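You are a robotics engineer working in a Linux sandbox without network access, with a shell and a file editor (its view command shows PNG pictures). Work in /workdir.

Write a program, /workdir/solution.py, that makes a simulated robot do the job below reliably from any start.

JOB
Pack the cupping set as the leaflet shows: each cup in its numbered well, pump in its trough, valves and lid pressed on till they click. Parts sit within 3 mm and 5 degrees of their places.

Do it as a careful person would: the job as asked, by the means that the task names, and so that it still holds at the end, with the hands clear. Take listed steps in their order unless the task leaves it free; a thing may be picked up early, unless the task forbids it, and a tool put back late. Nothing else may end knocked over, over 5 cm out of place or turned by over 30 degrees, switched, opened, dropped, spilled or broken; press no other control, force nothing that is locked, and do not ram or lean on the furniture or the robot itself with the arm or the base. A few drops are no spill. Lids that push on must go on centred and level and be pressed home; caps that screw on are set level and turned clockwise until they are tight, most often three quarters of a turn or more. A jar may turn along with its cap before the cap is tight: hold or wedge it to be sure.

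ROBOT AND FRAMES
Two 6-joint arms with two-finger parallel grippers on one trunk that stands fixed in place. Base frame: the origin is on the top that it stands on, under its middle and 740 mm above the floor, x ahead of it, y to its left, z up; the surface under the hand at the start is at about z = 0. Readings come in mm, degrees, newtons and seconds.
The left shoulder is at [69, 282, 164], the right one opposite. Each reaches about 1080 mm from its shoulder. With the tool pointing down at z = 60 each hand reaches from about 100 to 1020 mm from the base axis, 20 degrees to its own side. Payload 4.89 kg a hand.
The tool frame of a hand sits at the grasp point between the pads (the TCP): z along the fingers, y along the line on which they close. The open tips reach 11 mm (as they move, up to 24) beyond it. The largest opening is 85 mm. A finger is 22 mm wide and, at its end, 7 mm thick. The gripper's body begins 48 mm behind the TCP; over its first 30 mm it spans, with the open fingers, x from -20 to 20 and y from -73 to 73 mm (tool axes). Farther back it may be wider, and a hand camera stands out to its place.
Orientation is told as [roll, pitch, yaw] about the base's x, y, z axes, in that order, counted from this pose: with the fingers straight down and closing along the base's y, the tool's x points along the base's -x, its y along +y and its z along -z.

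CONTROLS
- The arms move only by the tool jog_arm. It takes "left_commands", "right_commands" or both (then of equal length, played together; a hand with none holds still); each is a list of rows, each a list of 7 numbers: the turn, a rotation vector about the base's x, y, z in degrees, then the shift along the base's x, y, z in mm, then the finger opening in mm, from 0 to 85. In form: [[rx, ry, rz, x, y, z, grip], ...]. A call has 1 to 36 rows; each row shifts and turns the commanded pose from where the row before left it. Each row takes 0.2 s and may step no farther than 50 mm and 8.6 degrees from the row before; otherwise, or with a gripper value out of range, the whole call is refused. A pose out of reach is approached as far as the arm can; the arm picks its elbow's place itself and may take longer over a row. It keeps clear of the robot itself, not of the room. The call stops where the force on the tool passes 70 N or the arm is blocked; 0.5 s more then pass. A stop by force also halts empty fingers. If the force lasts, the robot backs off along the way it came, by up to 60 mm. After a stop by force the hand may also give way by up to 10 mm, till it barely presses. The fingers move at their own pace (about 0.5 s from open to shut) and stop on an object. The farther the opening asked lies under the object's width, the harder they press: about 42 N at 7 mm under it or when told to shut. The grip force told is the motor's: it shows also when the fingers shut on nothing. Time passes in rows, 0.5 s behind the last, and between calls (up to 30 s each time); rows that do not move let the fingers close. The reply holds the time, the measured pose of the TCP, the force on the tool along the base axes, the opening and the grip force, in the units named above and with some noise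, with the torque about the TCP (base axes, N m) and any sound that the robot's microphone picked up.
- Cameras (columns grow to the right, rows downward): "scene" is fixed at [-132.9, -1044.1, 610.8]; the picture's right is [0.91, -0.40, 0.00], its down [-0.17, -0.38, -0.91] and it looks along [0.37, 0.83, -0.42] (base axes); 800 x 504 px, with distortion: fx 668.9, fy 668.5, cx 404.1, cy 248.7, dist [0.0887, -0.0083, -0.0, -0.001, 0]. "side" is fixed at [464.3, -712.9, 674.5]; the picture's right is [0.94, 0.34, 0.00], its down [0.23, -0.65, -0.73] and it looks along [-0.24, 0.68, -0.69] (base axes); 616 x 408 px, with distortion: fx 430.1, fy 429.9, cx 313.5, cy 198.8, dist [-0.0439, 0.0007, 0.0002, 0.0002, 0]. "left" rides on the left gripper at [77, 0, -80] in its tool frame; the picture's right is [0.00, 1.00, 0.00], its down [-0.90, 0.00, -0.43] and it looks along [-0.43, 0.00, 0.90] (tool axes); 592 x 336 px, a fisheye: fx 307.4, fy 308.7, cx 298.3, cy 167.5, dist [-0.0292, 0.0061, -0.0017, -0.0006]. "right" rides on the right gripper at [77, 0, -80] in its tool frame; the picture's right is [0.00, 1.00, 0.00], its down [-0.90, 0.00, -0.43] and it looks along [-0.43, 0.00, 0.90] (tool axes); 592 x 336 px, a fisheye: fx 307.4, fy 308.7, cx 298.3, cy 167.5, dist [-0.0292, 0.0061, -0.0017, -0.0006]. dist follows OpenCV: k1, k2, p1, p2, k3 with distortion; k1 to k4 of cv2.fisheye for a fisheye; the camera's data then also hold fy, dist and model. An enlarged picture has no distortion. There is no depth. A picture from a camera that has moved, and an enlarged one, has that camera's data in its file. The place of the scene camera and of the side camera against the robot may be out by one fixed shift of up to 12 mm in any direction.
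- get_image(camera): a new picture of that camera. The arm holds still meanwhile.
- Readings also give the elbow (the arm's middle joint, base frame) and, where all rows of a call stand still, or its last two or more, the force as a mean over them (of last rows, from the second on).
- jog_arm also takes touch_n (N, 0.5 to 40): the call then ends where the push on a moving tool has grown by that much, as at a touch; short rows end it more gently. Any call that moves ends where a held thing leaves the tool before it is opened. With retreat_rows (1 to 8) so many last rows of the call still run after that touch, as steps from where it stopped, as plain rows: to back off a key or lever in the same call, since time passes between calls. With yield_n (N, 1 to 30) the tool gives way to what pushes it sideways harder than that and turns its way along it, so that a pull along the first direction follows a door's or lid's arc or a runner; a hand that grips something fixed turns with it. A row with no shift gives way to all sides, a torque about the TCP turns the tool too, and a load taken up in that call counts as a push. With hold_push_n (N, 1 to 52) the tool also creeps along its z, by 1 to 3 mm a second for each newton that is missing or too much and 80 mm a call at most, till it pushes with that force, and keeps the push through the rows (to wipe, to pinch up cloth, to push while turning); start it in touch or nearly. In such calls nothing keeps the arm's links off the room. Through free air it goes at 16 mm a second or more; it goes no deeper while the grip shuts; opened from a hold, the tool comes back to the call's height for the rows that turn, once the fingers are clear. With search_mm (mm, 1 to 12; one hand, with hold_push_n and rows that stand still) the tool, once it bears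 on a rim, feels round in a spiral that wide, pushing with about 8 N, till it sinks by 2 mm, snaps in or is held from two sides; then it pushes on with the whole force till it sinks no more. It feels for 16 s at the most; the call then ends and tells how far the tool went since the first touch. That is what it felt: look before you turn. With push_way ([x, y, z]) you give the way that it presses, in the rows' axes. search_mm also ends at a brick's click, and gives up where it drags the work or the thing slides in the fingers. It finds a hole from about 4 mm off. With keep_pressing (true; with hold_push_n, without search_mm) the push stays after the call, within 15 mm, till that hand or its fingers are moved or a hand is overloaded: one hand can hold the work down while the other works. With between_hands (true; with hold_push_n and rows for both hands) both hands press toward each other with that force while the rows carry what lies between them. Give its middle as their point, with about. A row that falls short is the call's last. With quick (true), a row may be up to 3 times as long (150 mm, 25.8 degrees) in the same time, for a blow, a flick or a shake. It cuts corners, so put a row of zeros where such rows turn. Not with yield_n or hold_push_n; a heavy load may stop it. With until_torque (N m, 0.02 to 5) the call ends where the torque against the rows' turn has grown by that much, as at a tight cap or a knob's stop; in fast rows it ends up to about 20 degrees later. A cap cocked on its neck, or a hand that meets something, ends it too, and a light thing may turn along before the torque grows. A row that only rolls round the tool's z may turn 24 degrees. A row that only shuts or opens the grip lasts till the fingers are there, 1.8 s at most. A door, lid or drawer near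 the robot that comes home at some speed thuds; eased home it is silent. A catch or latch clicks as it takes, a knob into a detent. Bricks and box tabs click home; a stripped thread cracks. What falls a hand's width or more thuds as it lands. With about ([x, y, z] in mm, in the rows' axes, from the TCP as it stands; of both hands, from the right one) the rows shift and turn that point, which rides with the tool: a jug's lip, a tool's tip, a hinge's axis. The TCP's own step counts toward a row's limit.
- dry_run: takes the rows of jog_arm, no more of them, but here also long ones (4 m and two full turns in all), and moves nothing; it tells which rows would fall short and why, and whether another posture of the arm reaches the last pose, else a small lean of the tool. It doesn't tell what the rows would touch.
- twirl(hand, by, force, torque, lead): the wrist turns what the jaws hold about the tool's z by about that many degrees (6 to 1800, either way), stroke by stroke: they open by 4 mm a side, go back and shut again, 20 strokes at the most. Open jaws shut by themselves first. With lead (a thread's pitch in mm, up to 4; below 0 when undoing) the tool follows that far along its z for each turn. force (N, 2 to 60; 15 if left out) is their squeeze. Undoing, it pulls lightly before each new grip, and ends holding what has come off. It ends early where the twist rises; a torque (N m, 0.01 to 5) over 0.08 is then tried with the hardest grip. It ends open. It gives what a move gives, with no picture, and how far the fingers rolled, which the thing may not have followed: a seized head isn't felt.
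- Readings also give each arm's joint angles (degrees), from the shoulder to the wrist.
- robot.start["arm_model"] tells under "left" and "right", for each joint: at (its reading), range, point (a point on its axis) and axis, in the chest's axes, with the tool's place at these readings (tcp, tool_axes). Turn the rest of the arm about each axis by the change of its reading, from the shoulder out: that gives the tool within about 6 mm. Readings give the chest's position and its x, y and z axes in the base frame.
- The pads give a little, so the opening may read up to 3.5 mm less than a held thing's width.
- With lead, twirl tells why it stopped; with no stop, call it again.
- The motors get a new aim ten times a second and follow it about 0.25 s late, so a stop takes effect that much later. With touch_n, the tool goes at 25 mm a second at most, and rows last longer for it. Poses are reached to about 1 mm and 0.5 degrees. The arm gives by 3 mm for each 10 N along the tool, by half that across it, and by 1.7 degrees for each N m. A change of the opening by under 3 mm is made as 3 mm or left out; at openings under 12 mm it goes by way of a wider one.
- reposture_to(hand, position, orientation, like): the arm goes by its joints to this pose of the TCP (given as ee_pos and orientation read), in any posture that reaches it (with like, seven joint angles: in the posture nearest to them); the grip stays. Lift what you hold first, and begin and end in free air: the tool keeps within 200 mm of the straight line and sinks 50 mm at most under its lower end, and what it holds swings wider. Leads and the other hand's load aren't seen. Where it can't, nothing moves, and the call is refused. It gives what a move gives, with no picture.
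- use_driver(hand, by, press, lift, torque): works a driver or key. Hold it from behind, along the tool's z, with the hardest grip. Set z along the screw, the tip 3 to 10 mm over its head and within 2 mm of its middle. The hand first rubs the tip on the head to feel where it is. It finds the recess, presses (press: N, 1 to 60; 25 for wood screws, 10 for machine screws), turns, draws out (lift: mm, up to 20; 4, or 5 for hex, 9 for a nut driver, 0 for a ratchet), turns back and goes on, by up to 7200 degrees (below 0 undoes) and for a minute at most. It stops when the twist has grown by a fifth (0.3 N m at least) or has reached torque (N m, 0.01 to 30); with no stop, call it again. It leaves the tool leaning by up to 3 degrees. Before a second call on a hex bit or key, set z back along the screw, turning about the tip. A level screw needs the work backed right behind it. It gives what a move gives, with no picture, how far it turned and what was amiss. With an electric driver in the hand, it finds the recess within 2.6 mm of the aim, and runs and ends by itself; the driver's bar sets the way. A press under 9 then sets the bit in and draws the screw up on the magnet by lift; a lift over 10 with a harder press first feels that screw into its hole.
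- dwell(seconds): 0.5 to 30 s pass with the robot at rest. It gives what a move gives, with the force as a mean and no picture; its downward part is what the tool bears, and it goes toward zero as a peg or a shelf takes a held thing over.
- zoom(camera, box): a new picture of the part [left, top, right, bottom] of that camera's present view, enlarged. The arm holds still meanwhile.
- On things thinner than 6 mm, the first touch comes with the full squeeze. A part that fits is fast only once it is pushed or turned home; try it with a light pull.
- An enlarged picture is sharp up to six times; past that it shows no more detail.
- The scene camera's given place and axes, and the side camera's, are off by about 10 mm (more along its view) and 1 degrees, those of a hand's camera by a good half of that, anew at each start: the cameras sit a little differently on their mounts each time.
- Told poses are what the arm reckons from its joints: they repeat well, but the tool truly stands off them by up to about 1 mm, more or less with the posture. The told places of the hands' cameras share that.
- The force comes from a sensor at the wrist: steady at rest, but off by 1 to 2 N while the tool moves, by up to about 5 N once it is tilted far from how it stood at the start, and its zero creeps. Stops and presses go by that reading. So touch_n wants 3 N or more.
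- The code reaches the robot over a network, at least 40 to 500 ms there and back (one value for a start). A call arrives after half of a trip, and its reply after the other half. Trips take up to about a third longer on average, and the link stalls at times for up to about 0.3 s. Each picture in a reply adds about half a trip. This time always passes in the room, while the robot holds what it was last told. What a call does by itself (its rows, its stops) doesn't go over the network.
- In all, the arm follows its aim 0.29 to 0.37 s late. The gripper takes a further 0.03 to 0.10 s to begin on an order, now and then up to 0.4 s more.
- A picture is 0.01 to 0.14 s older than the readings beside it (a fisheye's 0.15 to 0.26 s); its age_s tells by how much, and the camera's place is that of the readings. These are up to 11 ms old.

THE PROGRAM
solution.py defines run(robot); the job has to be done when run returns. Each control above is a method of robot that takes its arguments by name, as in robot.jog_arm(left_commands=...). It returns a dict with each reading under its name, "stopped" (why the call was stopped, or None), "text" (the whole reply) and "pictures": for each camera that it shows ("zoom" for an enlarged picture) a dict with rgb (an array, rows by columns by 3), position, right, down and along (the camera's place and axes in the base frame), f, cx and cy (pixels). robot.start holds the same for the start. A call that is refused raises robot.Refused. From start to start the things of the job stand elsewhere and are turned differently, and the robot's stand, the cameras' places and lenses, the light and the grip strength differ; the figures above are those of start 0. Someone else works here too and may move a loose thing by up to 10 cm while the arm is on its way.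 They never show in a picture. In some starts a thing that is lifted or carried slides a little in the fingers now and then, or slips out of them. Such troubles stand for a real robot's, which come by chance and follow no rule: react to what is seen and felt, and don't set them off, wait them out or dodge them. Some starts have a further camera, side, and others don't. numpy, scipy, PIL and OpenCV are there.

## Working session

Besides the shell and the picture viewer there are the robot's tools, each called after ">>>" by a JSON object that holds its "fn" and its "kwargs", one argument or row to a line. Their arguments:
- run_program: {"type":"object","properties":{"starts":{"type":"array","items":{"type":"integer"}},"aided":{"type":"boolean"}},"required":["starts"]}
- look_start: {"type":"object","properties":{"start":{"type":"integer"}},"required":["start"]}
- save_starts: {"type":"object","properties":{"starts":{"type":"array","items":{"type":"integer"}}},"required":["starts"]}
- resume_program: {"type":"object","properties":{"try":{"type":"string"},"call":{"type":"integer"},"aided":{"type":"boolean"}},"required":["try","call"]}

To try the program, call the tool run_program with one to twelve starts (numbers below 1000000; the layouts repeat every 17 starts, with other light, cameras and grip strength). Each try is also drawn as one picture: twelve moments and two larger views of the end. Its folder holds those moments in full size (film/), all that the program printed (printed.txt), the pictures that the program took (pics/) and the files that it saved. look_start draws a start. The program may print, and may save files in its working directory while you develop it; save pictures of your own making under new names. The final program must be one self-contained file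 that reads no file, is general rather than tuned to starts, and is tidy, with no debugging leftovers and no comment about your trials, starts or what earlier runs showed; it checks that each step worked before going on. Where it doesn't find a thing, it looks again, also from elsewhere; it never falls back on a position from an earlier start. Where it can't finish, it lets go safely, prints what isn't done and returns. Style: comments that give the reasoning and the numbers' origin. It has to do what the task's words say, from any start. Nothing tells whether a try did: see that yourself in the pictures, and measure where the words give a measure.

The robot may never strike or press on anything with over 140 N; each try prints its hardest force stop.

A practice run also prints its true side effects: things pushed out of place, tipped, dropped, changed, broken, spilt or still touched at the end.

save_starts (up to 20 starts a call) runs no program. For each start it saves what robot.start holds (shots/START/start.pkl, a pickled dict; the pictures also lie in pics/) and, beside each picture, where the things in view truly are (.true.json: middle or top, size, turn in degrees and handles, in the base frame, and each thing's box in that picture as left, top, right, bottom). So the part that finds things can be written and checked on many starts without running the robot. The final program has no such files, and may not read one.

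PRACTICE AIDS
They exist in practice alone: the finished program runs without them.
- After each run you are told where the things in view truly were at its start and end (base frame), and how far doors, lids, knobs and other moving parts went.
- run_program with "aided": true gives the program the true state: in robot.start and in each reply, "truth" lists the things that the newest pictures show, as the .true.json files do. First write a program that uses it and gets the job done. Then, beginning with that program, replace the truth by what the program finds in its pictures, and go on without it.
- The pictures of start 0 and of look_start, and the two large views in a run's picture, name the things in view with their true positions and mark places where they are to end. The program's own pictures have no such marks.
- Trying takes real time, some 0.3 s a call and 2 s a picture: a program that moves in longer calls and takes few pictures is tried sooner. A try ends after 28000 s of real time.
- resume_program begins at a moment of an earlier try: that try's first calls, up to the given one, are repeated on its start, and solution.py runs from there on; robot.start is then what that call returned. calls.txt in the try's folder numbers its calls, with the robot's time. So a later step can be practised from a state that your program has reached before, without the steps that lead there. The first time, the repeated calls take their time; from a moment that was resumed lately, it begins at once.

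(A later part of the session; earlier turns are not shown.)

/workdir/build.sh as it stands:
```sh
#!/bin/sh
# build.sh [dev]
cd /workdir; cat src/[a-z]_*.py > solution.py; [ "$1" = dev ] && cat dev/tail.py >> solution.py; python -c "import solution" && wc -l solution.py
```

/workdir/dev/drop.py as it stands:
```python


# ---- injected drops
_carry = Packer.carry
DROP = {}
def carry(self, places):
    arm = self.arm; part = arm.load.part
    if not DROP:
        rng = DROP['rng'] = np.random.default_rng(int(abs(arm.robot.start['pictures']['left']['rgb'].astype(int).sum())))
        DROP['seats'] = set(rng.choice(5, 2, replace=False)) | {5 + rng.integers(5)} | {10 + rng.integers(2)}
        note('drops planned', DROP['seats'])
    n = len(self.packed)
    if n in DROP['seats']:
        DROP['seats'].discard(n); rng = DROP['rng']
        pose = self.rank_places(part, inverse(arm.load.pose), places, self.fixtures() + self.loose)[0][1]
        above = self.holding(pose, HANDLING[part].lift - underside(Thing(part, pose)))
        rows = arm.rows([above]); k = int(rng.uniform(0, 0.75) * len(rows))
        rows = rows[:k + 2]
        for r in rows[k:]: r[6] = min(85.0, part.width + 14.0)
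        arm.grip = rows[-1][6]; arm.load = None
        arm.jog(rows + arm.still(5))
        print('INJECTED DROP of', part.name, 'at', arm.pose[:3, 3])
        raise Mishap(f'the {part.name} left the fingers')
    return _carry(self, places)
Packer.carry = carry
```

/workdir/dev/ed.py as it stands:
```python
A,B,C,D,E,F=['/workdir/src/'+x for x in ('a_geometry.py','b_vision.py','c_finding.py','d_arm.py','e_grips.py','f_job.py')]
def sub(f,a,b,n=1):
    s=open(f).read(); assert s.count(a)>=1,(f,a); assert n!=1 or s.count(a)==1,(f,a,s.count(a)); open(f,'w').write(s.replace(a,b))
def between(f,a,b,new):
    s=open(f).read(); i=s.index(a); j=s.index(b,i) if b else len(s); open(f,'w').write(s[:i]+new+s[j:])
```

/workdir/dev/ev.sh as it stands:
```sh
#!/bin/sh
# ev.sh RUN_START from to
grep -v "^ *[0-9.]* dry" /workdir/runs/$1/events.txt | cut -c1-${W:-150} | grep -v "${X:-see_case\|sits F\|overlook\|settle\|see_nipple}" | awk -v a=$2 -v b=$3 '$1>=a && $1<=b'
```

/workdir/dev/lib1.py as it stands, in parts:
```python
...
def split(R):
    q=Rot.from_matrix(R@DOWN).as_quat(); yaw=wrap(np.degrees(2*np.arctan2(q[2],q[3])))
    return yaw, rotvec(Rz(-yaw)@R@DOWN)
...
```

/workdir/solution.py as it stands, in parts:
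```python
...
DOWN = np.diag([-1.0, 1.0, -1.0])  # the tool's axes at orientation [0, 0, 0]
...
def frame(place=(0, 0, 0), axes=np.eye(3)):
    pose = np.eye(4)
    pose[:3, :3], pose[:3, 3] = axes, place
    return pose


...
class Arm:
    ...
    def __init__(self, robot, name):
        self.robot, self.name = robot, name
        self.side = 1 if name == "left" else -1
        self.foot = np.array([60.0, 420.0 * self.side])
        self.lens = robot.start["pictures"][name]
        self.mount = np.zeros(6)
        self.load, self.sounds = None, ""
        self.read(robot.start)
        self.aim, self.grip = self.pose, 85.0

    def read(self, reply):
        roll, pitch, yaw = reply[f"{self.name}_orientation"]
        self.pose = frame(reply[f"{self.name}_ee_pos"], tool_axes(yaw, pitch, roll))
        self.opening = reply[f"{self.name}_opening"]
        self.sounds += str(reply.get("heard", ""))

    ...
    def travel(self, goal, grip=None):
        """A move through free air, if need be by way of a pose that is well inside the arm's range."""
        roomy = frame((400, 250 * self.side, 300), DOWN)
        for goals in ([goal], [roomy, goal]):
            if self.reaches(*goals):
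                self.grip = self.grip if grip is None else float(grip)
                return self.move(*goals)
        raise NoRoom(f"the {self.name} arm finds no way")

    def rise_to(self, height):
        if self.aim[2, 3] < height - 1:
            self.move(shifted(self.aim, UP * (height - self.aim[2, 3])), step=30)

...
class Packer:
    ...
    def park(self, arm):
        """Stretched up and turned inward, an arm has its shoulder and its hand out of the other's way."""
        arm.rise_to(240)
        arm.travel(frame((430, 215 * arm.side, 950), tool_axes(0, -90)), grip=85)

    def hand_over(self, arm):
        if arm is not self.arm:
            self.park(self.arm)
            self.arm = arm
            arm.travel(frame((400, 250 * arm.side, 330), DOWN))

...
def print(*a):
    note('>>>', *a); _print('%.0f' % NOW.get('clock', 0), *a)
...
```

```bash
cd /workdir && grep -B6 -A4 "blocked" runs/029_start5/events.txt | cut -c1-220; grep -B8 -A5 "blocked" runs/030_start31/events.txt | cut -c1-260; sed -n 1090,1100p runs/030_start31/calls.txt
```

```text
 425.4    sits False s0.25 [-0.2 -0.7 -0.1] err [ 91.5 363.8  14.9] yaw -7.6/-60 tilt 0.2/90
 433.6 pic 52 #272 sweep/overlook [425.3  63.9 170.2 -94.3   0.1]
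 433.6    see_case s0.99 [321.8  27.4   0.   -7.5   0. ] err [-0.2 -0.6 -0. ] yaw -7.5/-8 tilt 0.0/0
 433.6    sits False s0.16 [-0.5  0.2  0.1] err [ 91.1 364.3  15.1] yaw -7.5/-60 tilt 0.1/90
 440.7 pic 53 #275 sweep/overlook [ 369.6 -349.5  330.1  135.1    0.1]
 440.7    see_loose v(222,-338) v(177,-312) v(240,-201) v(205,-227) v(246,-156) c5(340,-204) c4(333,-315)
 457.1 #278 jog_arm stopped in row 22 (right hand): the arm was blocked (hand on something outside); the commanded pose is now the measured one None
 457.1 >>> Setback: stopped in row 22 (right hand): the arm was blocked (hand on something outside); the commanded pose is now the measured one.
 461.6 pic 54 #282 sweep/overlook [413.4  42.8 170.6  33.8   0.2]
 461.6    see_case s0.99 [322.   27.8   0.   -7.5   0. ] err [ 0.  -0.2 -0. ] yaw -7.5/-8 tilt 0.0/0
 461.6    sits False s0.19 [-0.4 -0.3 -0.1] err [ 91.5 364.2  14.9] yaw -7.6/-60 tilt 0.1/90
 467.5 pic 55 #285 sweep/overlook [ 435.2   56.9  169.7 -146.6    0.3]
 467.5    see_case s0.99 [321.8  27.7   0.   -7.6   0. ] err [-0.2 -0.3  0. ] yaw -7.6/-8 tilt 0.0/0
 467.5    sits False s0.09 [-0.3 -0.8 -0. ] err [ 91.4 363.6  15. ] yaw -7.6/-60 tilt 0.1/90
 475.6 pic 56 #288 sweep/overlook [417.5  60.9 169.9 -56.4   0.2]
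 475.6    see_case s0.99 [322.1  27.5   0.   -7.5   0. ] err [ 0.1 -0.5  0. ] yaw -7.5/-8 tilt 0.0/0
 475.6    sits False s0.25 [ 1.  -0.5  0.1] err [ 92.7 363.8  15.1] yaw -7.6/-60 tilt 0.5/90
 480.7 #291 jog_arm stopped in row 21 (right hand): the arm was blocked; the commanded pose is now the measured one None
 480.7 >>> Setback: stopped in row 21 (right hand): the arm was blocked; the commanded pose is now the measured one.
 485.2 pic 57 #295 sweep/overlook [413.9  43.2 170.3  31.7   0.2]
 485.2    see_case s0.99 [322.1  27.9   0.   -7.6   0. ] err [ 0.1 -0.1 -0. ] yaw -7.6/-8 tilt 0.0/0
 485.2    sits False s0.25 [-0.3 -0.3 -0.1] err [ 91.9 364.3  14.9] yaw -7.6/-60 tilt 0.3/90
 491.1 pic 58 #298 sweep/overlook [ 436.2   57.3  169.9 -148.2    0.4]
2514.7 pic 180 #678 sweep/overlook [ 267.4 -156.6  189.9 -120.     0.3]
2514.7    see_loose v(254,-332) v(251,-286) c3(394,-249) v(256,-379) v(259,-425) v(260,-469) c2(257,-174)
2514.7    see_loose v(251,-286) v(254,-332) c1(405,-254) v(256,-379) v(259,-425) v(260,-469) c2(257,-174)
2514.7    see_loose v(251,-287) v(253,-333) v(256,-379) v(259,-425) v(262,-471) c2(396,-255) c2(257,-174)
2514.7    study s1.00 None
2548.5 pic 181 #682 pack/pick [ 396.1 -255.2  159.5 -119.     0.2]
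2548.5    see_loose v(256,-378) v(262,-471) v(259,-424) c1(395,-253) v(251,-287) v(253,-333)
2548.5 >>> Setback: the right hand cannot get hold of the cup 2.
2567.5 #686 jog_arm stopped in row 21 (right hand): the arm was blocked (arm near the robot's body); the commanded pose is now the measured one None
2567.5    astray 213.9 [ 430.  -215.   950.   142.9   90. ]
2567.5 >>> Setback: stopped in row 21 (right hand): the arm was blocked (arm near the robot's body); the commanded pose is now the measured one.
2567.5 dry right hand would fall short: row 1, 2, 3 (row 1: the arm would meet the robot's body; short by 64.0 mm and 14.0 degrees; another posture of the arm reaches the last pose)
2575.5    park right [ 430.1 -215.2  949.5] [24.3, -11.4, 0.0, 58.0, 136.4, 114.2, 0.1]
2584.7 pic 182 #694 sweep/overlook [ 319.5 -229.3  329.9  -89.8    0.2]
2584.7    see_tray 0.93 [ 339.8 -373.4    0.5   93.5    0.1]
2584.7    see_loose v(258,-424) v(255,-378) v(261,-470) v(252,-332) v(249,-286) c1(397,-252)
```

```bash
cd /workdir && cat > /tmp/e.py <<'EOF'
exec(open('dev/ed.py').read())
sub(D,"""        roomy = frame((400, 250 * self.side, 300), DOWN)
        for goals in ([goal], [roomy, goal]):""","""        for goals in ([goal], [self.ready, goal]):""")
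sub(D,"""        self.lens = robot.start""","""        self.ready = frame((400, 250 * self.side, 330), DOWN)  # well inside the range of every joint
        self.lens = robot.start""")
sub(D,'''"""A move through free air, if need be by way of a pose that is well inside the arm's range."""''','''"""A move through free air, if need be by way of the ready pose."""''')
sub(F,"""        arm.rise_to(240)
        arm.travel(frame((430""","""        arm.rise_to(240)
        arm.travel(arm.ready)
        arm.travel(frame((430""")
sub(F,"""            arm.travel(frame((400, 250 * arm.side, 330), DOWN))""","""            arm.travel(arm.ready)""")
EOF
python /tmp/e.py && ./build.sh dev && cat dev/drop.py >> solution.py; python - <<'EOF'
import pickle,glob
for f in sorted(glob.glob('/workdir/shots/*/start.pkl'),key=lambda f:int(f.split('/')[-2])):
    s=pickle.load(open(f,'rb')); print(f.split('/')[-2], s['left_ee_pos'], s['right_ee_pos'], s['right_orientation'])
EOF
```

```text
1724 solution.py
0 [683.9, 325.7, 252.0] [550.3, -109.7, 273.2] [0.0, 0.0, 0.0]
1 [561.5, 441.3, 262.3] [653.4, -282.0, 262.3] [0.0, 0.0, 0.0]
2 [522.3, 492.7, 254.3] [559.7, -38.4, 254.8] [0.0, 0.0, 0.0]
3 [366.3, 525.0, 296.4] [472.4, 48.6, 268.3] [0.0, -0.1, 0.0]
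4 [617.9, 247.5, 292.0] [546.2, -128.3, 272.5] [0.0, 0.0, 0.0]
5 [617.3, 442.0, 276.2] [551.3, -105.5, 327.7] [0.0, 0.0, 0.0]
6 [675.4, 363.1, 259.8] [629.8, -179.9, 294.4] [0.0, 0.0, 0.0]
7 [687.5, 371.5, 277.6] [591.3, -181.0, 262.4] [0.1, 0.0, -0.1]
8 [534.5, 350.3, 286.5] [573.1, -209.3, 246.6] [0.0, 0.0, 0.0]
9 [650.9, 311.8, 308.4] [543.1, -142.6, 341.8] [0.1, 0.0, 0.0]
10 [535.8, 166.5, 284.6] [355.8, -856.3, 254.4] [0.0, 0.0, 0.1]
11 [505.8, 317.8, 309.8] [543.9, -139.9, 323.9] [0.1, -0.1, 0.3]
12 [649.0, 91.4, 254.9] [494.7, -385.7, 297.8] [-0.2, -0.1, 0.1]
13 [507.7, 239.3, 347.5] [534.0, -173.0, 257.1] [0.0, 0.0, 0.0]
14 [547.7, 121.6, 322.5] [593.9, -395.7, 275.3] [0.0, -0.1, 0.0]
15 [547.2, 122.4, 308.9] [590.5, -364.7, 349.4] [-0.2, -0.1, 0.1]
16 [519.3, 210.9, 256.1] [500.7, -252.7, 348.8] [0.0, 0.0, 0.0]
101 [561.0, 233.6, 329.8] [662.6, -285.4, 253.6] [0.0, 0.1, 0.0]
202 [598.0, 167.7, 329.3] [569.5, -280.1, 350.8] [0.0, 0.0, 0.0]
303 [590.0, 110.0, 271.3] [339.4, -861.6, 258.7] [0.0, 0.0, -0.1]
404 [501.9, 250.1, 272.5] [658.4, -246.3, 260.0] [-0.3, 0.0, -0.1]
5005 [621.8, 314.6, 306.6] [599.0, -184.7, 249.2] [0.0, -0.1, -0.1]
60006 [503.6, 327.7, 274.5] [544.7, -135.2, 327.0] [0.1, 0.0, -0.1]
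```

>>> {"fn": "run_program", "kwargs": {
  "starts": [31,18,5,12,7,3],
  "aided": true
}}

```text
start 31: the program ran to its end; ended at 1194 s after 620 calls; force stops 0; side effects: none; picture: runs/031_start31/film.png
truly, at the start (base frame, mm): cupping case middle [247.0, -58.0, 17.0], turned 96.0 degrees; largest suction cup middle [442.0, -446.0, 36.0], turned -86.0 degrees; large suction cup middle [431.0, -286.0, 36.0], turned -86.0 degrees; middle suction cup middle [355.0, -417.0, 36.0], turned -86.0 degrees; small suction cup middle [442.0, -366.0, 36.0], turned -86.0 degrees; smallest suction cup middle [353.0, -316.0, 36.0], turned -86.0 degrees; hand suction pump middle [270.0, 249.0, 18.0], turned -90.0 degrees; yellow valve middle [251.0, -286.0, 15.0], turned 94.0 degrees; yellow valve middle [254.0, -332.0, 15.0], turned 94.0 degrees; yellow valve middle [257.0, -378.0, 15.0], turned 94.0 degrees; yellow valve middle [260.0, -424.0, 15.0], turned 94.0 degrees; yellow valve middle [263.0, -470.0, 15.0], turned 94.0 degrees; cupping case lid middle [410.0, 245.0, 62.0], turned -90.0 degrees; cupping set leaflet middle [630.0, -40.0, 133.0], turned -90.0 degrees; black pump tray middle [355.0, 245.0, 7.0], turned -90.0 degrees; black cupping tray middle [342.0, -372.0, 6.0], turned -86.0 degrees
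truly, at the end (base frame, mm): cupping case middle [247.0, -58.0, 17.0], turned 96.0 degrees; largest suction cup middle [222.0, -149.0, 38.0], turned -89.0 degrees; large suction cup middle [215.0, -80.0, 38.0], turned -89.0 degrees; middle suction cup middle [208.0, -18.0, 38.0], turned -95.0 degrees; small suction cup middle [201.0, 37.0, 38.0], turned -26.0 degrees; smallest suction cup middle [273.0, 44.0, 38.0], turned -82.0 degrees; hand suction pump middle [270.0, 249.0, 18.0], turned -90.0 degrees; yellow valve middle [222.0, -149.0, 73.0], turned 130.0 degrees; yellow valve middle [215.0, -80.0, 73.0], turned 128.0 degrees; yellow valve middle [208.0, -18.0, 73.0], turned 159.0 degrees; yellow valve middle [122.0, -347.0, 11.0], turned 114.0 degrees; yellow valve middle [263.0, -470.0, 15.0], turned 94.0 degrees; cupping case lid middle [410.0, 245.0, 62.0], turned -90.0 degrees
186 INJECTED DROP of cup 2 at [ 338.8 -199.   163.2]
186 Setback: the cup 2 left the fingers.
573 INJECTED DROP of cup 4 at [ 376.6 -255.9  165.1]
573 Setback: the cup 4 left the fingers.
978 INJECTED DROP of valve at [ 241.5 -257.8  148.8]
978 Setback: the valve left the fingers.
1000 Setback: the valve cannot be looked at.
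1003 Setback: the valve cannot be looked at.
1018 Setback: the valve cannot be looked at.
1020 Setback: the valve cannot be looked at.
1059 Setback: the valve cannot be looked at.
1072 Setback: the valve cannot be looked at.
1120 Setback: the valve cannot be looked at.
1122 Setback: the valve cannot be looked at.
1158 Setback: the valve cannot be looked at.
1172 Setback: the valve cannot be looked at.
1172 Not finished: the valve 4 failed again and again. Still to pack: valve 4, valve 5, pump, lid.

start 18: the program ran to its end; ended at 1872 s after 861 calls; force stops 0; side effects: none; picture: runs/031_start18/film.png
truly, at the start (base frame, mm): cupping case middle [258.0, 98.0, 17.0], turned -30.0 degrees; largest suction cup middle [380.0, -323.0, 36.0], turned -103.0 degrees; large suction cup middle [416.0, -168.0, 36.0], turned -103.0 degrees; middle suction cup middle [305.0, -270.0, 36.0], turned -103.0 degrees; small suction cup middle [403.0, -247.0, 36.0], turned -103.0 degrees; smallest suction cup middle [333.0, -174.0, 36.0], turned -103.0 degrees; hand suction pump middle [184.0, 371.0, 14.0], turned -87.0 degrees; yellow valve middle [244.0, -115.0, 15.0], turned 77.0 degrees; yellow valve middle [233.0, -160.0, 15.0], turned 77.0 degrees; yellow valve middle [223.0, -204.0, 15.0], turned 77.0 degrees; yellow valve middle [212.0, -249.0, 15.0], turned 77.0 degrees; yellow valve middle [202.0, -294.0, 15.0], turned 77.0 degrees; cupping case lid middle [421.0, 398.0, 62.0], turned -91.0 degrees; black pump tray middle [366.0, 399.0, 7.0], turned -91.0 degrees; cupping set leaflet middle [634.0, 98.0, 133.0], turned -90.0 degrees; black cupping tray middle [306.0, -224.0, 6.0], turned -103.0 degrees
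truly, at the end (base frame, mm): cupping case middle [257.0, 99.0, 17.0], turned -31.0 degrees; largest suction cup middle [201.0, 175.0, 38.0], turned -106.0 degrees; large suction cup middle [259.0, 139.0, 38.0], turned -141.0 degrees; middle suction cup middle [314.0, 107.0, 38.0], turned -89.0 degrees; small suction cup middle [360.0, 78.0, 38.0], turned -59.0 degrees; smallest suction cup middle [324.0, 17.0, 38.0], turned -22.0 degrees; hand suction pump middle [209.0, 80.0, 31.0], turned -31.0 degrees; yellow valve middle [201.0, 175.0, 73.0], turned 77.0 degrees; yellow valve middle [259.0, 139.0, 73.0], turned 76.0 degrees; yellow valve middle [314.0, 107.0, 73.0], turned 76.0 degrees; yellow valve middle [360.0, 78.0, 73.0], turned 75.0 degrees; yellow valve middle [324.0, 17.0, 73.0], turned 149.0 degrees; cupping case lid middle [257.0, 99.0, 74.0], turned 149.0 degrees
183 INJECTED DROP of cup 2 at [279.4  99.8 163.2]
183 Setback: the cup 2 left the fingers.
437 INJECTED DROP of cup 5 at [330.  -98.2 165.5]
437 Setback: the cup 5 left the fingers.
822 INJECTED DROP of valve at [309.5 -20.4 148.6]
822 Setback: the valve left the fingers.
881 Setback: the right hand has no room to grip the valve.
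1478 Setback: the pump left the fingers.
1565 Setback: the pump has shifted too far in the fingers.
1734 INJECTED DROP of lid at [333.4 288.4 214.8]
1734 Setback: the lid left the fingers.
1864 The cupping set is packed.

start 5: the program ran to its end; ended at 2141 s after 938 calls; force stops 0; side effects: none; picture: runs/031_start5/film.png
truly, at the start (base frame, mm): cupping case middle [322.0, 28.0, 17.0], turned -8.0 degrees; largest suction cup middle [402.0, -350.0, 36.0], turned -98.0 degrees; large suction cup middle [423.0, -192.0, 36.0], turned -98.0 degrees; middle suction cup middle [322.0, -304.0, 36.0], turned -98.0 degrees; small suction cup middle [417.0, -272.0, 36.0], turned -98.0 degrees; smallest suction cup middle [340.0, -206.0, 36.0], turned -98.0 degrees; hand suction pump middle [271.0, 379.0, 18.0], turned -77.0 degrees; yellow valve middle [246.0, -156.0, 15.0], turned 82.0 degrees; yellow valve middle [240.0, -201.0, 15.0], turned 82.0 degrees; yellow valve middle [234.0, -247.0, 15.0], turned 82.0 degrees; yellow valve middle [228.0, -293.0, 15.0], turned 82.0 degrees; yellow valve middle [222.0, -338.0, 15.0], turned 82.0 degrees; cupping case lid middle [481.0, 428.0, 57.0], turned 177.0 degrees; cupping set leaflet middle [635.0, 40.0, 133.0], turned -90.0 degrees; black pump tray middle [363.0, 359.0, 7.0], turned -94.0 degrees; black cupping tray middle [318.0, -258.0, 6.0], turned -98.0 degrees
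truly, at the end (base frame, mm): cupping case middle [322.0, 28.0, 17.0], turned -8.0 degrees; largest suction cup middle [240.0, 75.0, 38.0], turned -91.0 degrees; large suction cup middle [309.0, 67.0, 38.0], turned -130.0 degrees; middle suction cup middle [371.0, 58.0, 38.0], turned -160.0 degrees; small suction cup middle [426.0, 50.0, 38.0], turned 15.0 degrees; smallest suction cup middle [416.0, -21.0, 38.0], turned 5.0 degrees; hand suction pump middle [271.0, 379.0, 18.0], turned -77.0 degrees; yellow valve middle [240.0, 75.0, 73.0], turned 75.0 degrees; yellow valve middle [309.0, 67.0, 73.0], turned 89.0 degrees; yellow valve middle [245.0, -154.0, 15.0], turned 6.0 degrees; yellow valve middle [371.0, 58.0, 73.0], turned 106.0 degrees; yellow valve middle [426.0, 50.0, 73.0], turned 76.0 degrees; cupping case lid middle [481.0, 428.0, 57.0], turned 177.0 degrees
190 INJECTED DROP of cup 3 at [ 343.2 -143.   163.6]
190 Setback: the cup 3 left the fingers.
214 Setback: the cup 3 cannot be looked at.
324 Setback: the cup 5 is no longer under the fingers.
402 INJECTED DROP of cup 5 at [362.9 -99.9 167.8]
402 Setback: the cup 5 left the fingers.
611 Setback: the cup 3 cannot be looked at.
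640 Setback: the left hand has no room to grip the cup 3.
676 Setback: the cup 3 cannot be looked at.
1024 INJECTED DROP of valve at [354.9  20.6 148.5]
1024 Setback: the valve left the fingers.
1041 Setback: the valve cannot be looked at.
1043 Setback: the valve cannot be looked at.
1043 Setback: the valve cannot be looked at.
1054 Setback: the valve cannot be looked at.
1056 Setback: the valve cannot be looked at.
1056 Setback: the valve cannot be looked at.
1246 Setback: the left hand has no room to grip the valve.
1685 Setback: the right hand cannot get hold of the valve.
2131 Setback: the left hand cannot get hold of the valve.
2131 Not finished: the valve 5 failed again and again. Still to pack: valve 5, pump, lid.

start 12: the program ran to its end; ended at 1927 s after 951 calls; force stops 0; side effects: none; picture: runs/031_start12/film.png
truly, at the start (base frame, mm): cupping case middle [346.0, -58.0, 17.0], turned -18.0 degrees; largest suction cup middle [406.0, -463.0, 36.0], turned -90.0 degrees; large suction cup middle [406.0, -303.0, 36.0], turned -90.0 degrees; middle suction cup middle [321.0, -428.0, 36.0], turned -90.0 degrees; small suction cup middle [411.0, -383.0, 36.0], turned -90.0 degrees; smallest suction cup middle [326.0, -328.0, 36.0], turned -90.0 degrees; hand suction pump middle [181.0, 249.0, 14.0], turned -80.0 degrees; yellow valve middle [226.0, -291.0, 15.0], turned 90.0 degrees; yellow valve middle [226.0, -337.0, 15.0], turned 90.0 degrees; yellow valve middle [226.0, -383.0, 15.0], turned 90.0 degrees; yellow valve middle [226.0, -429.0, 15.0], turned 90.0 degrees; yellow valve middle [226.0, -475.0, 15.0], turned 90.0 degrees; cupping case lid middle [506.0, 300.0, 59.0], turned -166.0 degrees; cupping set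 leaflet middle [630.0, -149.0, 133.0], turned -91.0 degrees; black cupping tray middle [311.0, -383.0, 6.0], turned -90.0 degrees; black pump tray middle [371.0, 238.0, 7.0], turned -89.0 degrees
truly, at the end (base frame, mm): cupping case middle [347.0, -58.0, 17.0], turned -18.0 degrees; largest suction cup middle [274.0, 2.0, 38.0], turned -94.0 degrees; large suction cup middle [339.0, -18.0, 38.0], turned 135.0 degrees; middle suction cup middle [399.0, -37.0, 38.0], turned -92.0 degrees; small suction cup middle [452.0, -55.0, 38.0], turned 23.0 degrees; smallest suction cup middle [430.0, -123.0, 38.0], turned -92.0 degrees; hand suction pump middle [304.0, -87.0, 31.0], turned -18.0 degrees; yellow valve middle [274.0, 2.0, 73.0], turned 88.0 degrees; yellow valve middle [430.0, -123.0, 73.0], turned 104.0 degrees; yellow valve middle [339.0, -18.0, 73.0], turned 117.0 degrees; yellow valve middle [399.0, -37.0, 73.0], turned 88.0 degrees; yellow valve middle [452.0, -55.0, 73.0], turned 89.0 degrees; cupping case lid middle [347.0, -58.0, 74.0], turned 162.0 degrees
155 INJECTED DROP of cup 2 at [358.  -99.5 162.9]
155 Setback: the cup 2 left the fingers.
497 INJECTED DROP of cup 4 at [ 425.  -259.2  165.5]
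497 Setback: the cup 4 left the fingers.
887 INJECTED DROP of valve at [328.8 -57.4 149.9]
887 Setback: the valve left the fingers.
905 Setback: the valve cannot be looked at.
907 Setback: the valve cannot be looked at.
907 Setback: the valve cannot be looked at.
907 Setback: the valve cannot be looked at.
920 Setback: the valve cannot be looked at.
922 Setback: the valve cannot be looked at.
922 Setback: the valve cannot be looked at.
922 Setback: the valve cannot be looked at.
1177 Setback: the valve cannot be looked at.
1795 INJECTED DROP of lid at [355.   32.2 217.1]
1795 Setback: the lid left the fingers.
1920 The cupping set is packed.

start 7: the program ran to its end; ended at 1540 s after 796 calls; force stops 0; side effects: none; picture: runs/031_start7/film.png
truly, at the start (base frame, mm): cupping case middle [349.0, 21.0, 17.0], turned -18.0 degrees; largest suction cup middle [411.0, -355.0, 36.0], turned -89.0 degrees; large suction cup middle [408.0, -195.0, 36.0], turned -89.0 degrees; middle suction cup middle [325.0, -321.0, 36.0], turned -89.0 degrees; small suction cup middle [415.0, -275.0, 36.0], turned -89.0 degrees; smallest suction cup middle [329.0, -221.0, 36.0], turned -89.0 degrees; hand suction pump middle [255.0, 353.0, 18.0], turned -113.0 degrees; yellow valve middle [228.0, -186.0, 15.0], turned 91.0 degrees; yellow valve middle [229.0, -232.0, 15.0], turned 91.0 degrees; yellow valve middle [230.0, -278.0, 15.0], turned 91.0 degrees; yellow valve middle [230.0, -324.0, 15.0], turned 91.0 degrees; yellow valve middle [231.0, -370.0, 15.0], turned 91.0 degrees; cupping case lid middle [478.0, 378.0, 60.0], turned 169.0 degrees; cupping set leaflet middle [628.0, -35.0, 133.0], turned -89.0 degrees; black cupping tray middle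 [315.0, -276.0, 6.0], turned -89.0 degrees; black pump tray middle [353.0, 355.0, 7.0], turned -91.0 degrees
truly, at the end (base frame, mm): cupping case middle [349.0, 20.0, 17.0], turned -18.0 degrees; largest suction cup middle [277.0, 82.0, 38.0], turned -93.0 degrees; large suction cup middle [342.0, 60.0, 38.0], turned -37.0 degrees; middle suction cup middle [401.0, 41.0, 38.0], turned -76.0 degrees; small suction cup middle [455.0, 25.0, 38.0], turned -50.0 degrees; smallest suction cup middle [433.0, -45.0, 38.0], turned -78.0 degrees; hand suction pump middle [308.0, -8.0, 31.0], turned -17.0 degrees; yellow valve middle [277.0, 82.0, 73.0], turned 88.0 degrees; yellow valve middle [455.0, 25.0, 73.0], turned 89.0 degrees; yellow valve middle [342.0, 60.0, 73.0], turned 127.0 degrees; yellow valve middle [401.0, 41.0, 73.0], turned 132.0 degrees; yellow valve middle [433.0, -45.0, 73.0], turned 87.0 degrees; cupping case lid middle [349.0, 20.0, 74.0], turned 162.0 degrees
156 INJECTED DROP of cup 2 at [352.4  17.4 163.2]
156 Setback: the cup 2 left the fingers.
597 INJECTED DROP of cup 5 at [411.3 -78.8 165.5]
597 Setback: the cup 5 left the fingers.
866 Setback: the valve is no longer under the fingers.
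869 Setback: the valve cannot be looked at.
869 Setback: the valve cannot be looked at.
869 Setback: the valve cannot be looked at.
869 Setback: the valve cannot be looked at.
869 Setback: the valve cannot be looked at.
869 Setback: the valve cannot be looked at.
869 Setback: the valve cannot be looked at.
869 Setback: the valve cannot be looked at.
987 INJECTED DROP of valve at [ 347.9 -125.1  146.8]
987 Setback: the valve left the fingers.
1319 Setback: the lid left the fingers.
1396 INJECTED DROP of lid at [357.1 109.1 215. ]
1396 Setback: the lid left the fingers.
1533 The cupping set is packed.

start 3: the program ran to its end; ended at 1328 s after 629 calls; force stops 0; side effects: none; picture: runs/031_start3/film.png
truly, at the start (base frame, mm): cupping case middle [333.0, 230.0, 17.0], turned -176.0 degrees; largest suction cup middle [379.0, -177.0, 36.0], turned -93.0 degrees; large suction cup middle [388.0, -17.0, 36.0], turned -93.0 degrees; middle suction cup middle [296.0, -137.0, 36.0], turned -93.0 degrees; small suction cup middle [388.0, -97.0, 36.0], turned -93.0 degrees; smallest suction cup middle [307.0, -37.0, 36.0], turned -93.0 degrees; hand suction pump middle [268.0, 573.0, 18.0], turned -105.0 degrees; yellow valve middle [209.0, 5.0, 15.0], turned 87.0 degrees; yellow valve middle [206.0, -40.0, 15.0], turned 87.0 degrees; yellow valve middle [204.0, -86.0, 15.0], turned 87.0 degrees; yellow valve middle [201.0, -132.0, 15.0], turned 87.0 degrees; yellow valve middle [198.0, -178.0, 15.0], turned 87.0 degrees; cupping case lid middle [441.0, 529.0, 59.0], turned -88.0 degrees; black pump tray middle [355.0, 545.0, 7.0], turned -90.0 degrees; cupping set leaflet middle [635.0, 240.0, 133.0], turned -90.0 degrees; black cupping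 tray middle [288.0, -91.0, 6.0], turned -93.0 degrees
truly, at the end (base frame, mm): cupping case middle [333.0, 230.0, 17.0], turned -176.0 degrees; largest suction cup middle [424.0, 201.0, 38.0], turned -91.0 degrees; large suction cup middle [355.0, 197.0, 38.0], turned -101.0 degrees; middle suction cup middle [293.0, 192.0, 38.0], turned -37.0 degrees; small suction cup middle [237.0, 188.0, 38.0], turned 3.0 degrees; smallest suction cup middle [232.0, 259.0, 38.0], turned 14.0 degrees; hand suction pump middle [268.0, 573.0, 18.0], turned -105.0 degrees; yellow valve middle [424.0, 201.0, 73.0], turned 90.0 degrees; yellow valve middle [355.0, 197.0, 73.0], turned 91.0 degrees; yellow valve middle [264.0, 185.0, 33.0], turned -8.0 degrees; yellow valve middle [293.0, 192.0, 73.0], turned 105.0 degrees; yellow valve middle [237.0, 188.0, 73.0], turned 106.0 degrees; cupping case lid middle [441.0, 529.0, 59.0], turned -88.0 degrees
180 INJECTED DROP of cup 3 at [294.6 -14.3 165. ]
180 Setback: the cup 3 left the fingers.
308 INJECTED DROP of cup 4 at [256.  152.  165.5]
308 Setback: the cup 4 left the fingers.
365 Setback: the right hand has no room to grip the cup 4.
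881 INJECTED DROP of valve at [267.9 111.9 147.8]
881 Setback: the valve left the fingers.
1138 Setback: the right hand has no room to grip the valve.
1169 Setback: the right hand has no room to roll the valve clear.
1213 Setback: the left hand has no room to roll the valve clear.
1255 Setback: the right hand has no room to roll the valve clear.
1301 Setback: the left hand has no room to roll the valve clear.
1301 Not finished: the valve 5 failed again and again. Still to pack: valve 5, pump, lid.
```

```bash
cd /workdir && W=170 dev/ev.sh 031_start5 1020 1420 | grep -v "pic .*sweep" | head -70
```

```text
1020.4    grasp valve open 14.8 held [-3.4  0.  28.7]
1023.6 >>> INJECTED DROP of valve at [354.9  20.6 148.5]
1023.6 >>> Setback: the valve left the fingers.
1040.9 >>> Setback: the valve cannot be looked at.
1042.6 >>> Setback: the valve cannot be looked at.
1042.6 >>> Setback: the valve cannot be looked at.
1053.9 >>> Setback: the valve cannot be looked at.
1055.6 >>> Setback: the valve cannot be looked at.
1055.6 >>> Setback: the valve cannot be looked at.
1066.9    park right [ 430.2 -215.5  950. ] [24.2, -11.5, 0.0, 58.2, 137.0, 114.2, 0.0]
1105.9    see_loose v(222,-339) v(228,-293) v(337,-502)
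1105.9    see_loose v(228,-293) v(222,-339)
1105.9    see_loose v(228,-293) v(222,-339) v(358,-117)
1105.9    study s1.00 [ 227.8 -293.    14.4] err [-0.2  0.  -0.6] yaw -80.5/82 tilt 0.0/0
1127.3 pic 108 #547 pack/pick [ 227.6 -293.1  140.   159.6    0.4]
1127.3    see_loose v(222,-338) v(228,-293) v(358,-117)
1133.2 pic 109 #550 grasp/reach_round [ 227.9 -293.1   64.2  165.     0.2]
1138.1    feel_to touch z 3.8
1139.9    reach_round s0.00 err [-0.2  0.4 -0.2] yaw -0.3/82 tilt 0.1/0 tool [ 227.8 -292.6   30.8  164.7    0.1]
1144.4    grasp valve open 14.8 held [ 0.4  0.  27.1]
1147.5 pic 110 #560 pack/insert [ 369.9   57.3  146.9 -172.1    0.3]
1147.5    see_load s0.76 [ 0.1  0.1 27.1] pitch -0.1 err [-0.1  0.2 -0.2] yaw 22.9/106 tilt 0.9/0 moved [-0.2  0.4 -0.2]
1151.3 pic 111 #564 insert/aim_at [ 352.6   55.5  125.1 -172.1    0.4]
1151.3    see_load s0.64 [ 0.3  0.1 26.7] pitch -0.3 err [ 0.8 -0.5  0.4] yaw 22.9/106 tilt 0.6/0 moved [-0.8 -0.5  0. ]
1156.2    feel_to touch z 63.8
1164.4    feel_to touch z 84.9
1169.0 #574 jog_arm None snap
1173.4    sits True s1.00 [ 0.5 -0.4 -0.2] err [ 0.4 -0.6 -0.2] yaw -7.4/106 tilt 0.1/0
1177.9 pic 113 #583 pack/pick [ 222.2 -337.8  140.6 -150.     0.1]
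1177.9    see_loose v(222,-338) v(358,-117)
1186.7 pic 114 #586 grasp/reach_round [ 222.4 -338.4   64.8 -150.5    0.1]
1191.7    feel_to touch z 3.7
1193.4    reach_round s0.00 err [-0.4 -0.5 -0.1] yaw -0.2/82 tilt 0.2/0 tool [ 221.5 -338.6   30.9 -150.2    0.2]
1198.0    grasp valve open 14.8 held [-0.1  0.  27.1]
1201.2 pic 115 #596 pack/insert [ 425.4   50.9  147.2 -157.3    0.2]
1201.2    see_load s0.69 [-0.5  0.1 28. ] pitch -0.1 err [-0.  -0.4 -0.8] yaw -7.3/76 tilt 0.7/0 moved [-0.2 -0.3  0.1]
1205.1 pic 116 #600 insert/aim_at [ 409.4   43.4  126.  -157.3    0.3]
1205.1    see_load s0.67 [-0.5  0.1 27.9] pitch -0.2 err [ 0.   0.1 -0.9] yaw -7.3/76 tilt 1.0/0 moved [-0.4  0.2 -0.1]
1214.8    feel_to touch z 62.6
1222.9    feel_to touch z 85.2
1229.8 #613 jog_arm None snap
1234.4    sits True s1.00 [ 0.2 -0.7 -0.2] err [-0.6 -0.3 -0.2] yaw -7.3/76 tilt 0.3/0
1245.6    see_loose v(361,-114)
1245.6    see_loose 
1245.6    see_loose v(364,-117)
1245.6    study s0.73 [ 360.1 -114.3    8.5] err [ 0.1 -0.3  1.5] yaw 164.4/-113 tilt 86.3/95
1245.6 >>> Setback: the left hand has no room to grip the valve.
1274.2    park left [429.9 215.  949.9] [24.2, -11.4, 0.0, 57.6, 135.8, 114.0, 0.4]
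1291.4    see_loose v(361,-115)
1291.4    see_loose v(362,-115)
1291.4    see_loose v(361,-113)
1291.4    study s0.75 [ 360.3 -114.     7.9] err [0.3 0.  0.9] yaw 162.7/-113 tilt 88.0/95
1324.2    feel_to touch z 14.2
1327.2    feel_to touch z 14.5
1329.3    roll_clear [ 361.  -112.6  160.   -45.     0. ]
1343.6    see_loose v(358,-106)
1343.6    see_loose v(362,-106)
1343.6    see_loose v(358,-105)
1343.6    study s0.75 [ 357.7 -105.5    7.7] err [ 0.7 -0.5  0.7] yaw 163.7/89 tilt 86.5/95
1377.4    feel_to touch z 14.1
1381.6    feel_to touch z 14.2
1383.7    roll_clear [341.3 -98.3 160.  -22.5   0. ]
1397.4    see_loose v(360,-113)
1397.4    see_loose v(363,-113)
1397.4    see_loose v(360,-110)
1397.4    study s0.76 [ 359.9 -111.5    7.8] err [-0.1 -0.5  0.8] yaw 164.4/-115 tilt 88.3/95
```

```bash
cd /workdir && W=170 dev/ev.sh 031_start18 1400 1700 | head -60
```

```text
1406.6    feel_to touch z 84.8
1409.2 #623 jog_arm None snap
1414.5    sits True s1.00 [ 0.9 -0.3 -0. ] err [-0.  -0.5 -0. ] yaw -30.9/149 tilt 0.2/0
1425.4    park right [ 430.  -215.   949.9] [24.3, -11.4, 0.0, 58.1, 136.9, 114.3, 0.0]
1435.0    see_loose l(420,397) p(183,371)
1460.5 pic 122 #691 pack/pick [222.5 275.6 145.5 -97.6  36. ]
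1460.5    see_loose p(183,371) l(420,397)
1469.0 pic 123 #694 grasp/reach_round [197.4 331.1  61.3 -97.1  35.9]
1473.5    feel_to touch z 13.7
1473.5    reach_round s0.00 err [-1.1 -0.2 -0.9] yaw -87.2/-87 tilt 0.1/0 tool [189.7 348.3  34.1 -96.7  35.8]
1478.5 #699 jog_arm stopped in row 7 (left hand): the held thing left the tool; the commanded pose is now the measured one None
1478.5    astray 28.1 [190.4 346.8 232.3 -96.7  35.8]
1478.5 >>> Setback: the pump left the fingers.
1483.7    see_loose l(420,397) p(261,268)
1507.5    see_loose p(263,270) l(420,397)
1507.5    see_loose p(263,270) l(420,397)
1507.5    see_loose l(420,397)
1507.5    study s0.75 [264.6 270.1  26.1] err [-0.4  0.1  0.1] yaw -84.0/-84 tilt 44.7/90
1539.7 pic 128 #718 pack/pick [ 414.5  118.8  147.7 -115.7   60.5]
1547.3 pic 129 #721 grasp/reach_round [ 339.2  197.4   87.  -115.7   60.4]
1554.4    feel_to touch z 19.2
1554.4    reach_round s0.00 err [-0.7  0.1  0.5] yaw -84.3/-84 tilt 44.7/90 tool [ 277.5  260.8   38.  -116.2   60.8]
1560.2    grasp pump open 26.4 held [-4.2 -0.  28.4]
1564.9 pic 130 #729 pack/insert [221.6  72.8 233.3 -30.8  40.4]
1564.9 >>> Setback: the pump has shifted too far in the fingers.
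1578.6    feel_to touch z 26.8
1624.3    see_loose p(279,-217) l(420,397)
1624.3    see_loose p(279,-216) l(420,397)
1624.3    see_loose p(278,-217) l(420,397)
1624.3    study s0.97 [ 279.  -216.6   18.1] err [-1.  -0.6  0.1] yaw -21.7/-22 tilt 0.9/1
1658.1 pic 137 #760 pack/pick [ 271.4 -215.2  144.1  -21.5    0.8]
1658.1    see_loose p(279,-217) l(420,397)
1667.1 pic 138 #763 grasp/reach_round [ 272.9 -213.7   69.2  -21.6    0.4]
1671.5    reach_round s0.00 err [-0.8 -0.5 -0.5] yaw -21.7/-22 tilt 0.6/1 tool [ 272.5 -213.8   33.4  -21.7    0.6]
1677.3    grasp pump open 27.5 held [-7.5  0.  16. ]
1680.4 pic 139 #771 pack/insert [201.5  84.2 224.6 -30.8   0.3]
1680.4    see_load s0.85 [-7.5 -0.1 15.9] pitch 0.0 err [-1.1  0.3 -0.2] yaw -30.9/-31 tilt 0.9/0 moved [-1.   0.3 -0.3]
1686.8 pic 140 #775 insert/aim_at [201.6  84.3  73.3 -30.8   0.1]
1686.8    see_load s0.81 [-7.4 -0.  15.9] pitch -0.0 err [-0.1 -0.5 -0.6] yaw -31.0/-31 tilt 0.0/1 moved [ 0.3  0.4 -0.7]
1691.6 pic 141 #778 insert/swung [202.1  84.3  51.3 -30.8   0.1]
1691.6    see_load s0.85 [-7.6 -0.1 16.2] pitch 0.2 err [-0.4  0.4 -0.9] yaw -30.9/-31 tilt 1.0/1 moved [-0.7 -0.2 -0.7]
```

```bash
cd /workdir && W=170 dev/ev.sh 031_start5 1397 1800 | grep -v "pic .*sweep" | head -60
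```

```text
1397.4    see_loose v(360,-113)
1397.4    see_loose v(363,-113)
1397.4    see_loose v(360,-110)
1397.4    study s0.76 [ 359.9 -111.5    7.8] err [-0.1 -0.5  0.8] yaw 164.4/-115 tilt 88.3/95
1431.3    feel_to touch z 14.2
1434.0    feel_to touch z 14.4
1436.1    roll_clear [ 367.7 -110.4  160.    22.5    0. ]
1448.7    see_loose v(359,-116)
1448.7    see_loose v(362,-116)
1448.7    see_loose v(360,-113)
1448.7    study s0.88 [ 359.  -114.7    8. ] err [1.  0.3 1. ] yaw 161.2/-112 tilt 88.2/95
1479.5    feel_to touch z 14.7
1482.5    feel_to touch z 14.5
1484.7    roll_clear [ 359.4 -113.1  160.   -45.     0. ]
1498.9    see_loose v(351,-110)
1498.9    see_loose v(353,-110)
1498.9    see_loose v(351,-107)
1498.9    study s0.78 [ 350.2 -108.3    7.6] err [ 0.2 -0.3  0.6] yaw 158.9/-117 tilt 88.5/95
1531.0    feel_to touch z 14.2
1533.7    feel_to touch z 14.7
1535.8    roll_clear [ 351.9 -110.1  160.    22.5    0. ]
1548.4    see_loose v(355,-111)
1548.4    see_loose v(348,-107)
1548.4    see_loose v(351,-106)
1548.4    study s0.75 [ 350.3 -107.2    7.4] err [ 0.3 -0.2  0.4] yaw 162.3/-123 tilt 88.3/95
1579.9    feel_to touch z 14.4
1582.6    feel_to touch z 15.0
1584.7    roll_clear [ 351.8 -108.8  160.    22.5    0. ]
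1597.4    see_loose v(352,-107)
1597.4    see_loose v(349,-105)
1597.4    see_loose v(352,-104)
1597.4    study s0.72 [ 351.  -105.6    7.2] err [-0.  -0.6  0.2] yaw 160.5/-155 tilt 88.4/95
1628.5    feel_to touch z 14.2
1631.1    feel_to touch z 14.6
1633.2    roll_clear [ 356.8 -107.8  160.   -22.5    0. ]
1646.8    see_loose v(356,-109)
1646.8    see_loose v(355,-107)
1646.8    see_loose v(352,-105)
1646.8    study s0.71 [ 351.3 -105.9    7.8] err [0.3 0.1 0.8] yaw 157.4/-136 tilt 88.8/95
1679.6    feel_to touch z 14.5
1683.0    feel_to touch z 14.2
1685.1    roll_clear [ 346.1 -103.8  160.   -22.5    0. ]
1685.1 >>> Setback: the right hand cannot get hold of the valve.
1694.1    park right [ 429.6 -215.9  949.8] [24.1, -11.6, 0.0, 58.4, 137.0, 114.0, -0.1]
1711.3    see_loose v(352,-105)
1711.3    see_loose v(351,-106)
1711.3    see_loose v(355,-109)
1711.3    study s0.71 [ 351.8 -106.2    8.8] err [-0.2 -0.2  1.8] yaw 161.9/-136 tilt 88.6/95
1743.4    feel_to touch z 14.5
1746.1    feel_to touch z 14.9
1748.2    roll_clear [ 354.9 -107.3  160.    22.5    0. ]
1761.9    see_loose v(353,-104)
1761.9    see_loose v(355,-106)
1761.9    see_loose v(356,-108)
1761.9    study s0.73 [ 352.3 -104.9    7.6] err [0.3 0.1 0.6] yaw 158.0/104 tilt 88.9/95
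1795.2    feel_to touch z 14.6
1797.7    feel_to touch z 15.0
1799.8    roll_clear [ 359.1 -107.6  160.   -22.5    0. ]
```

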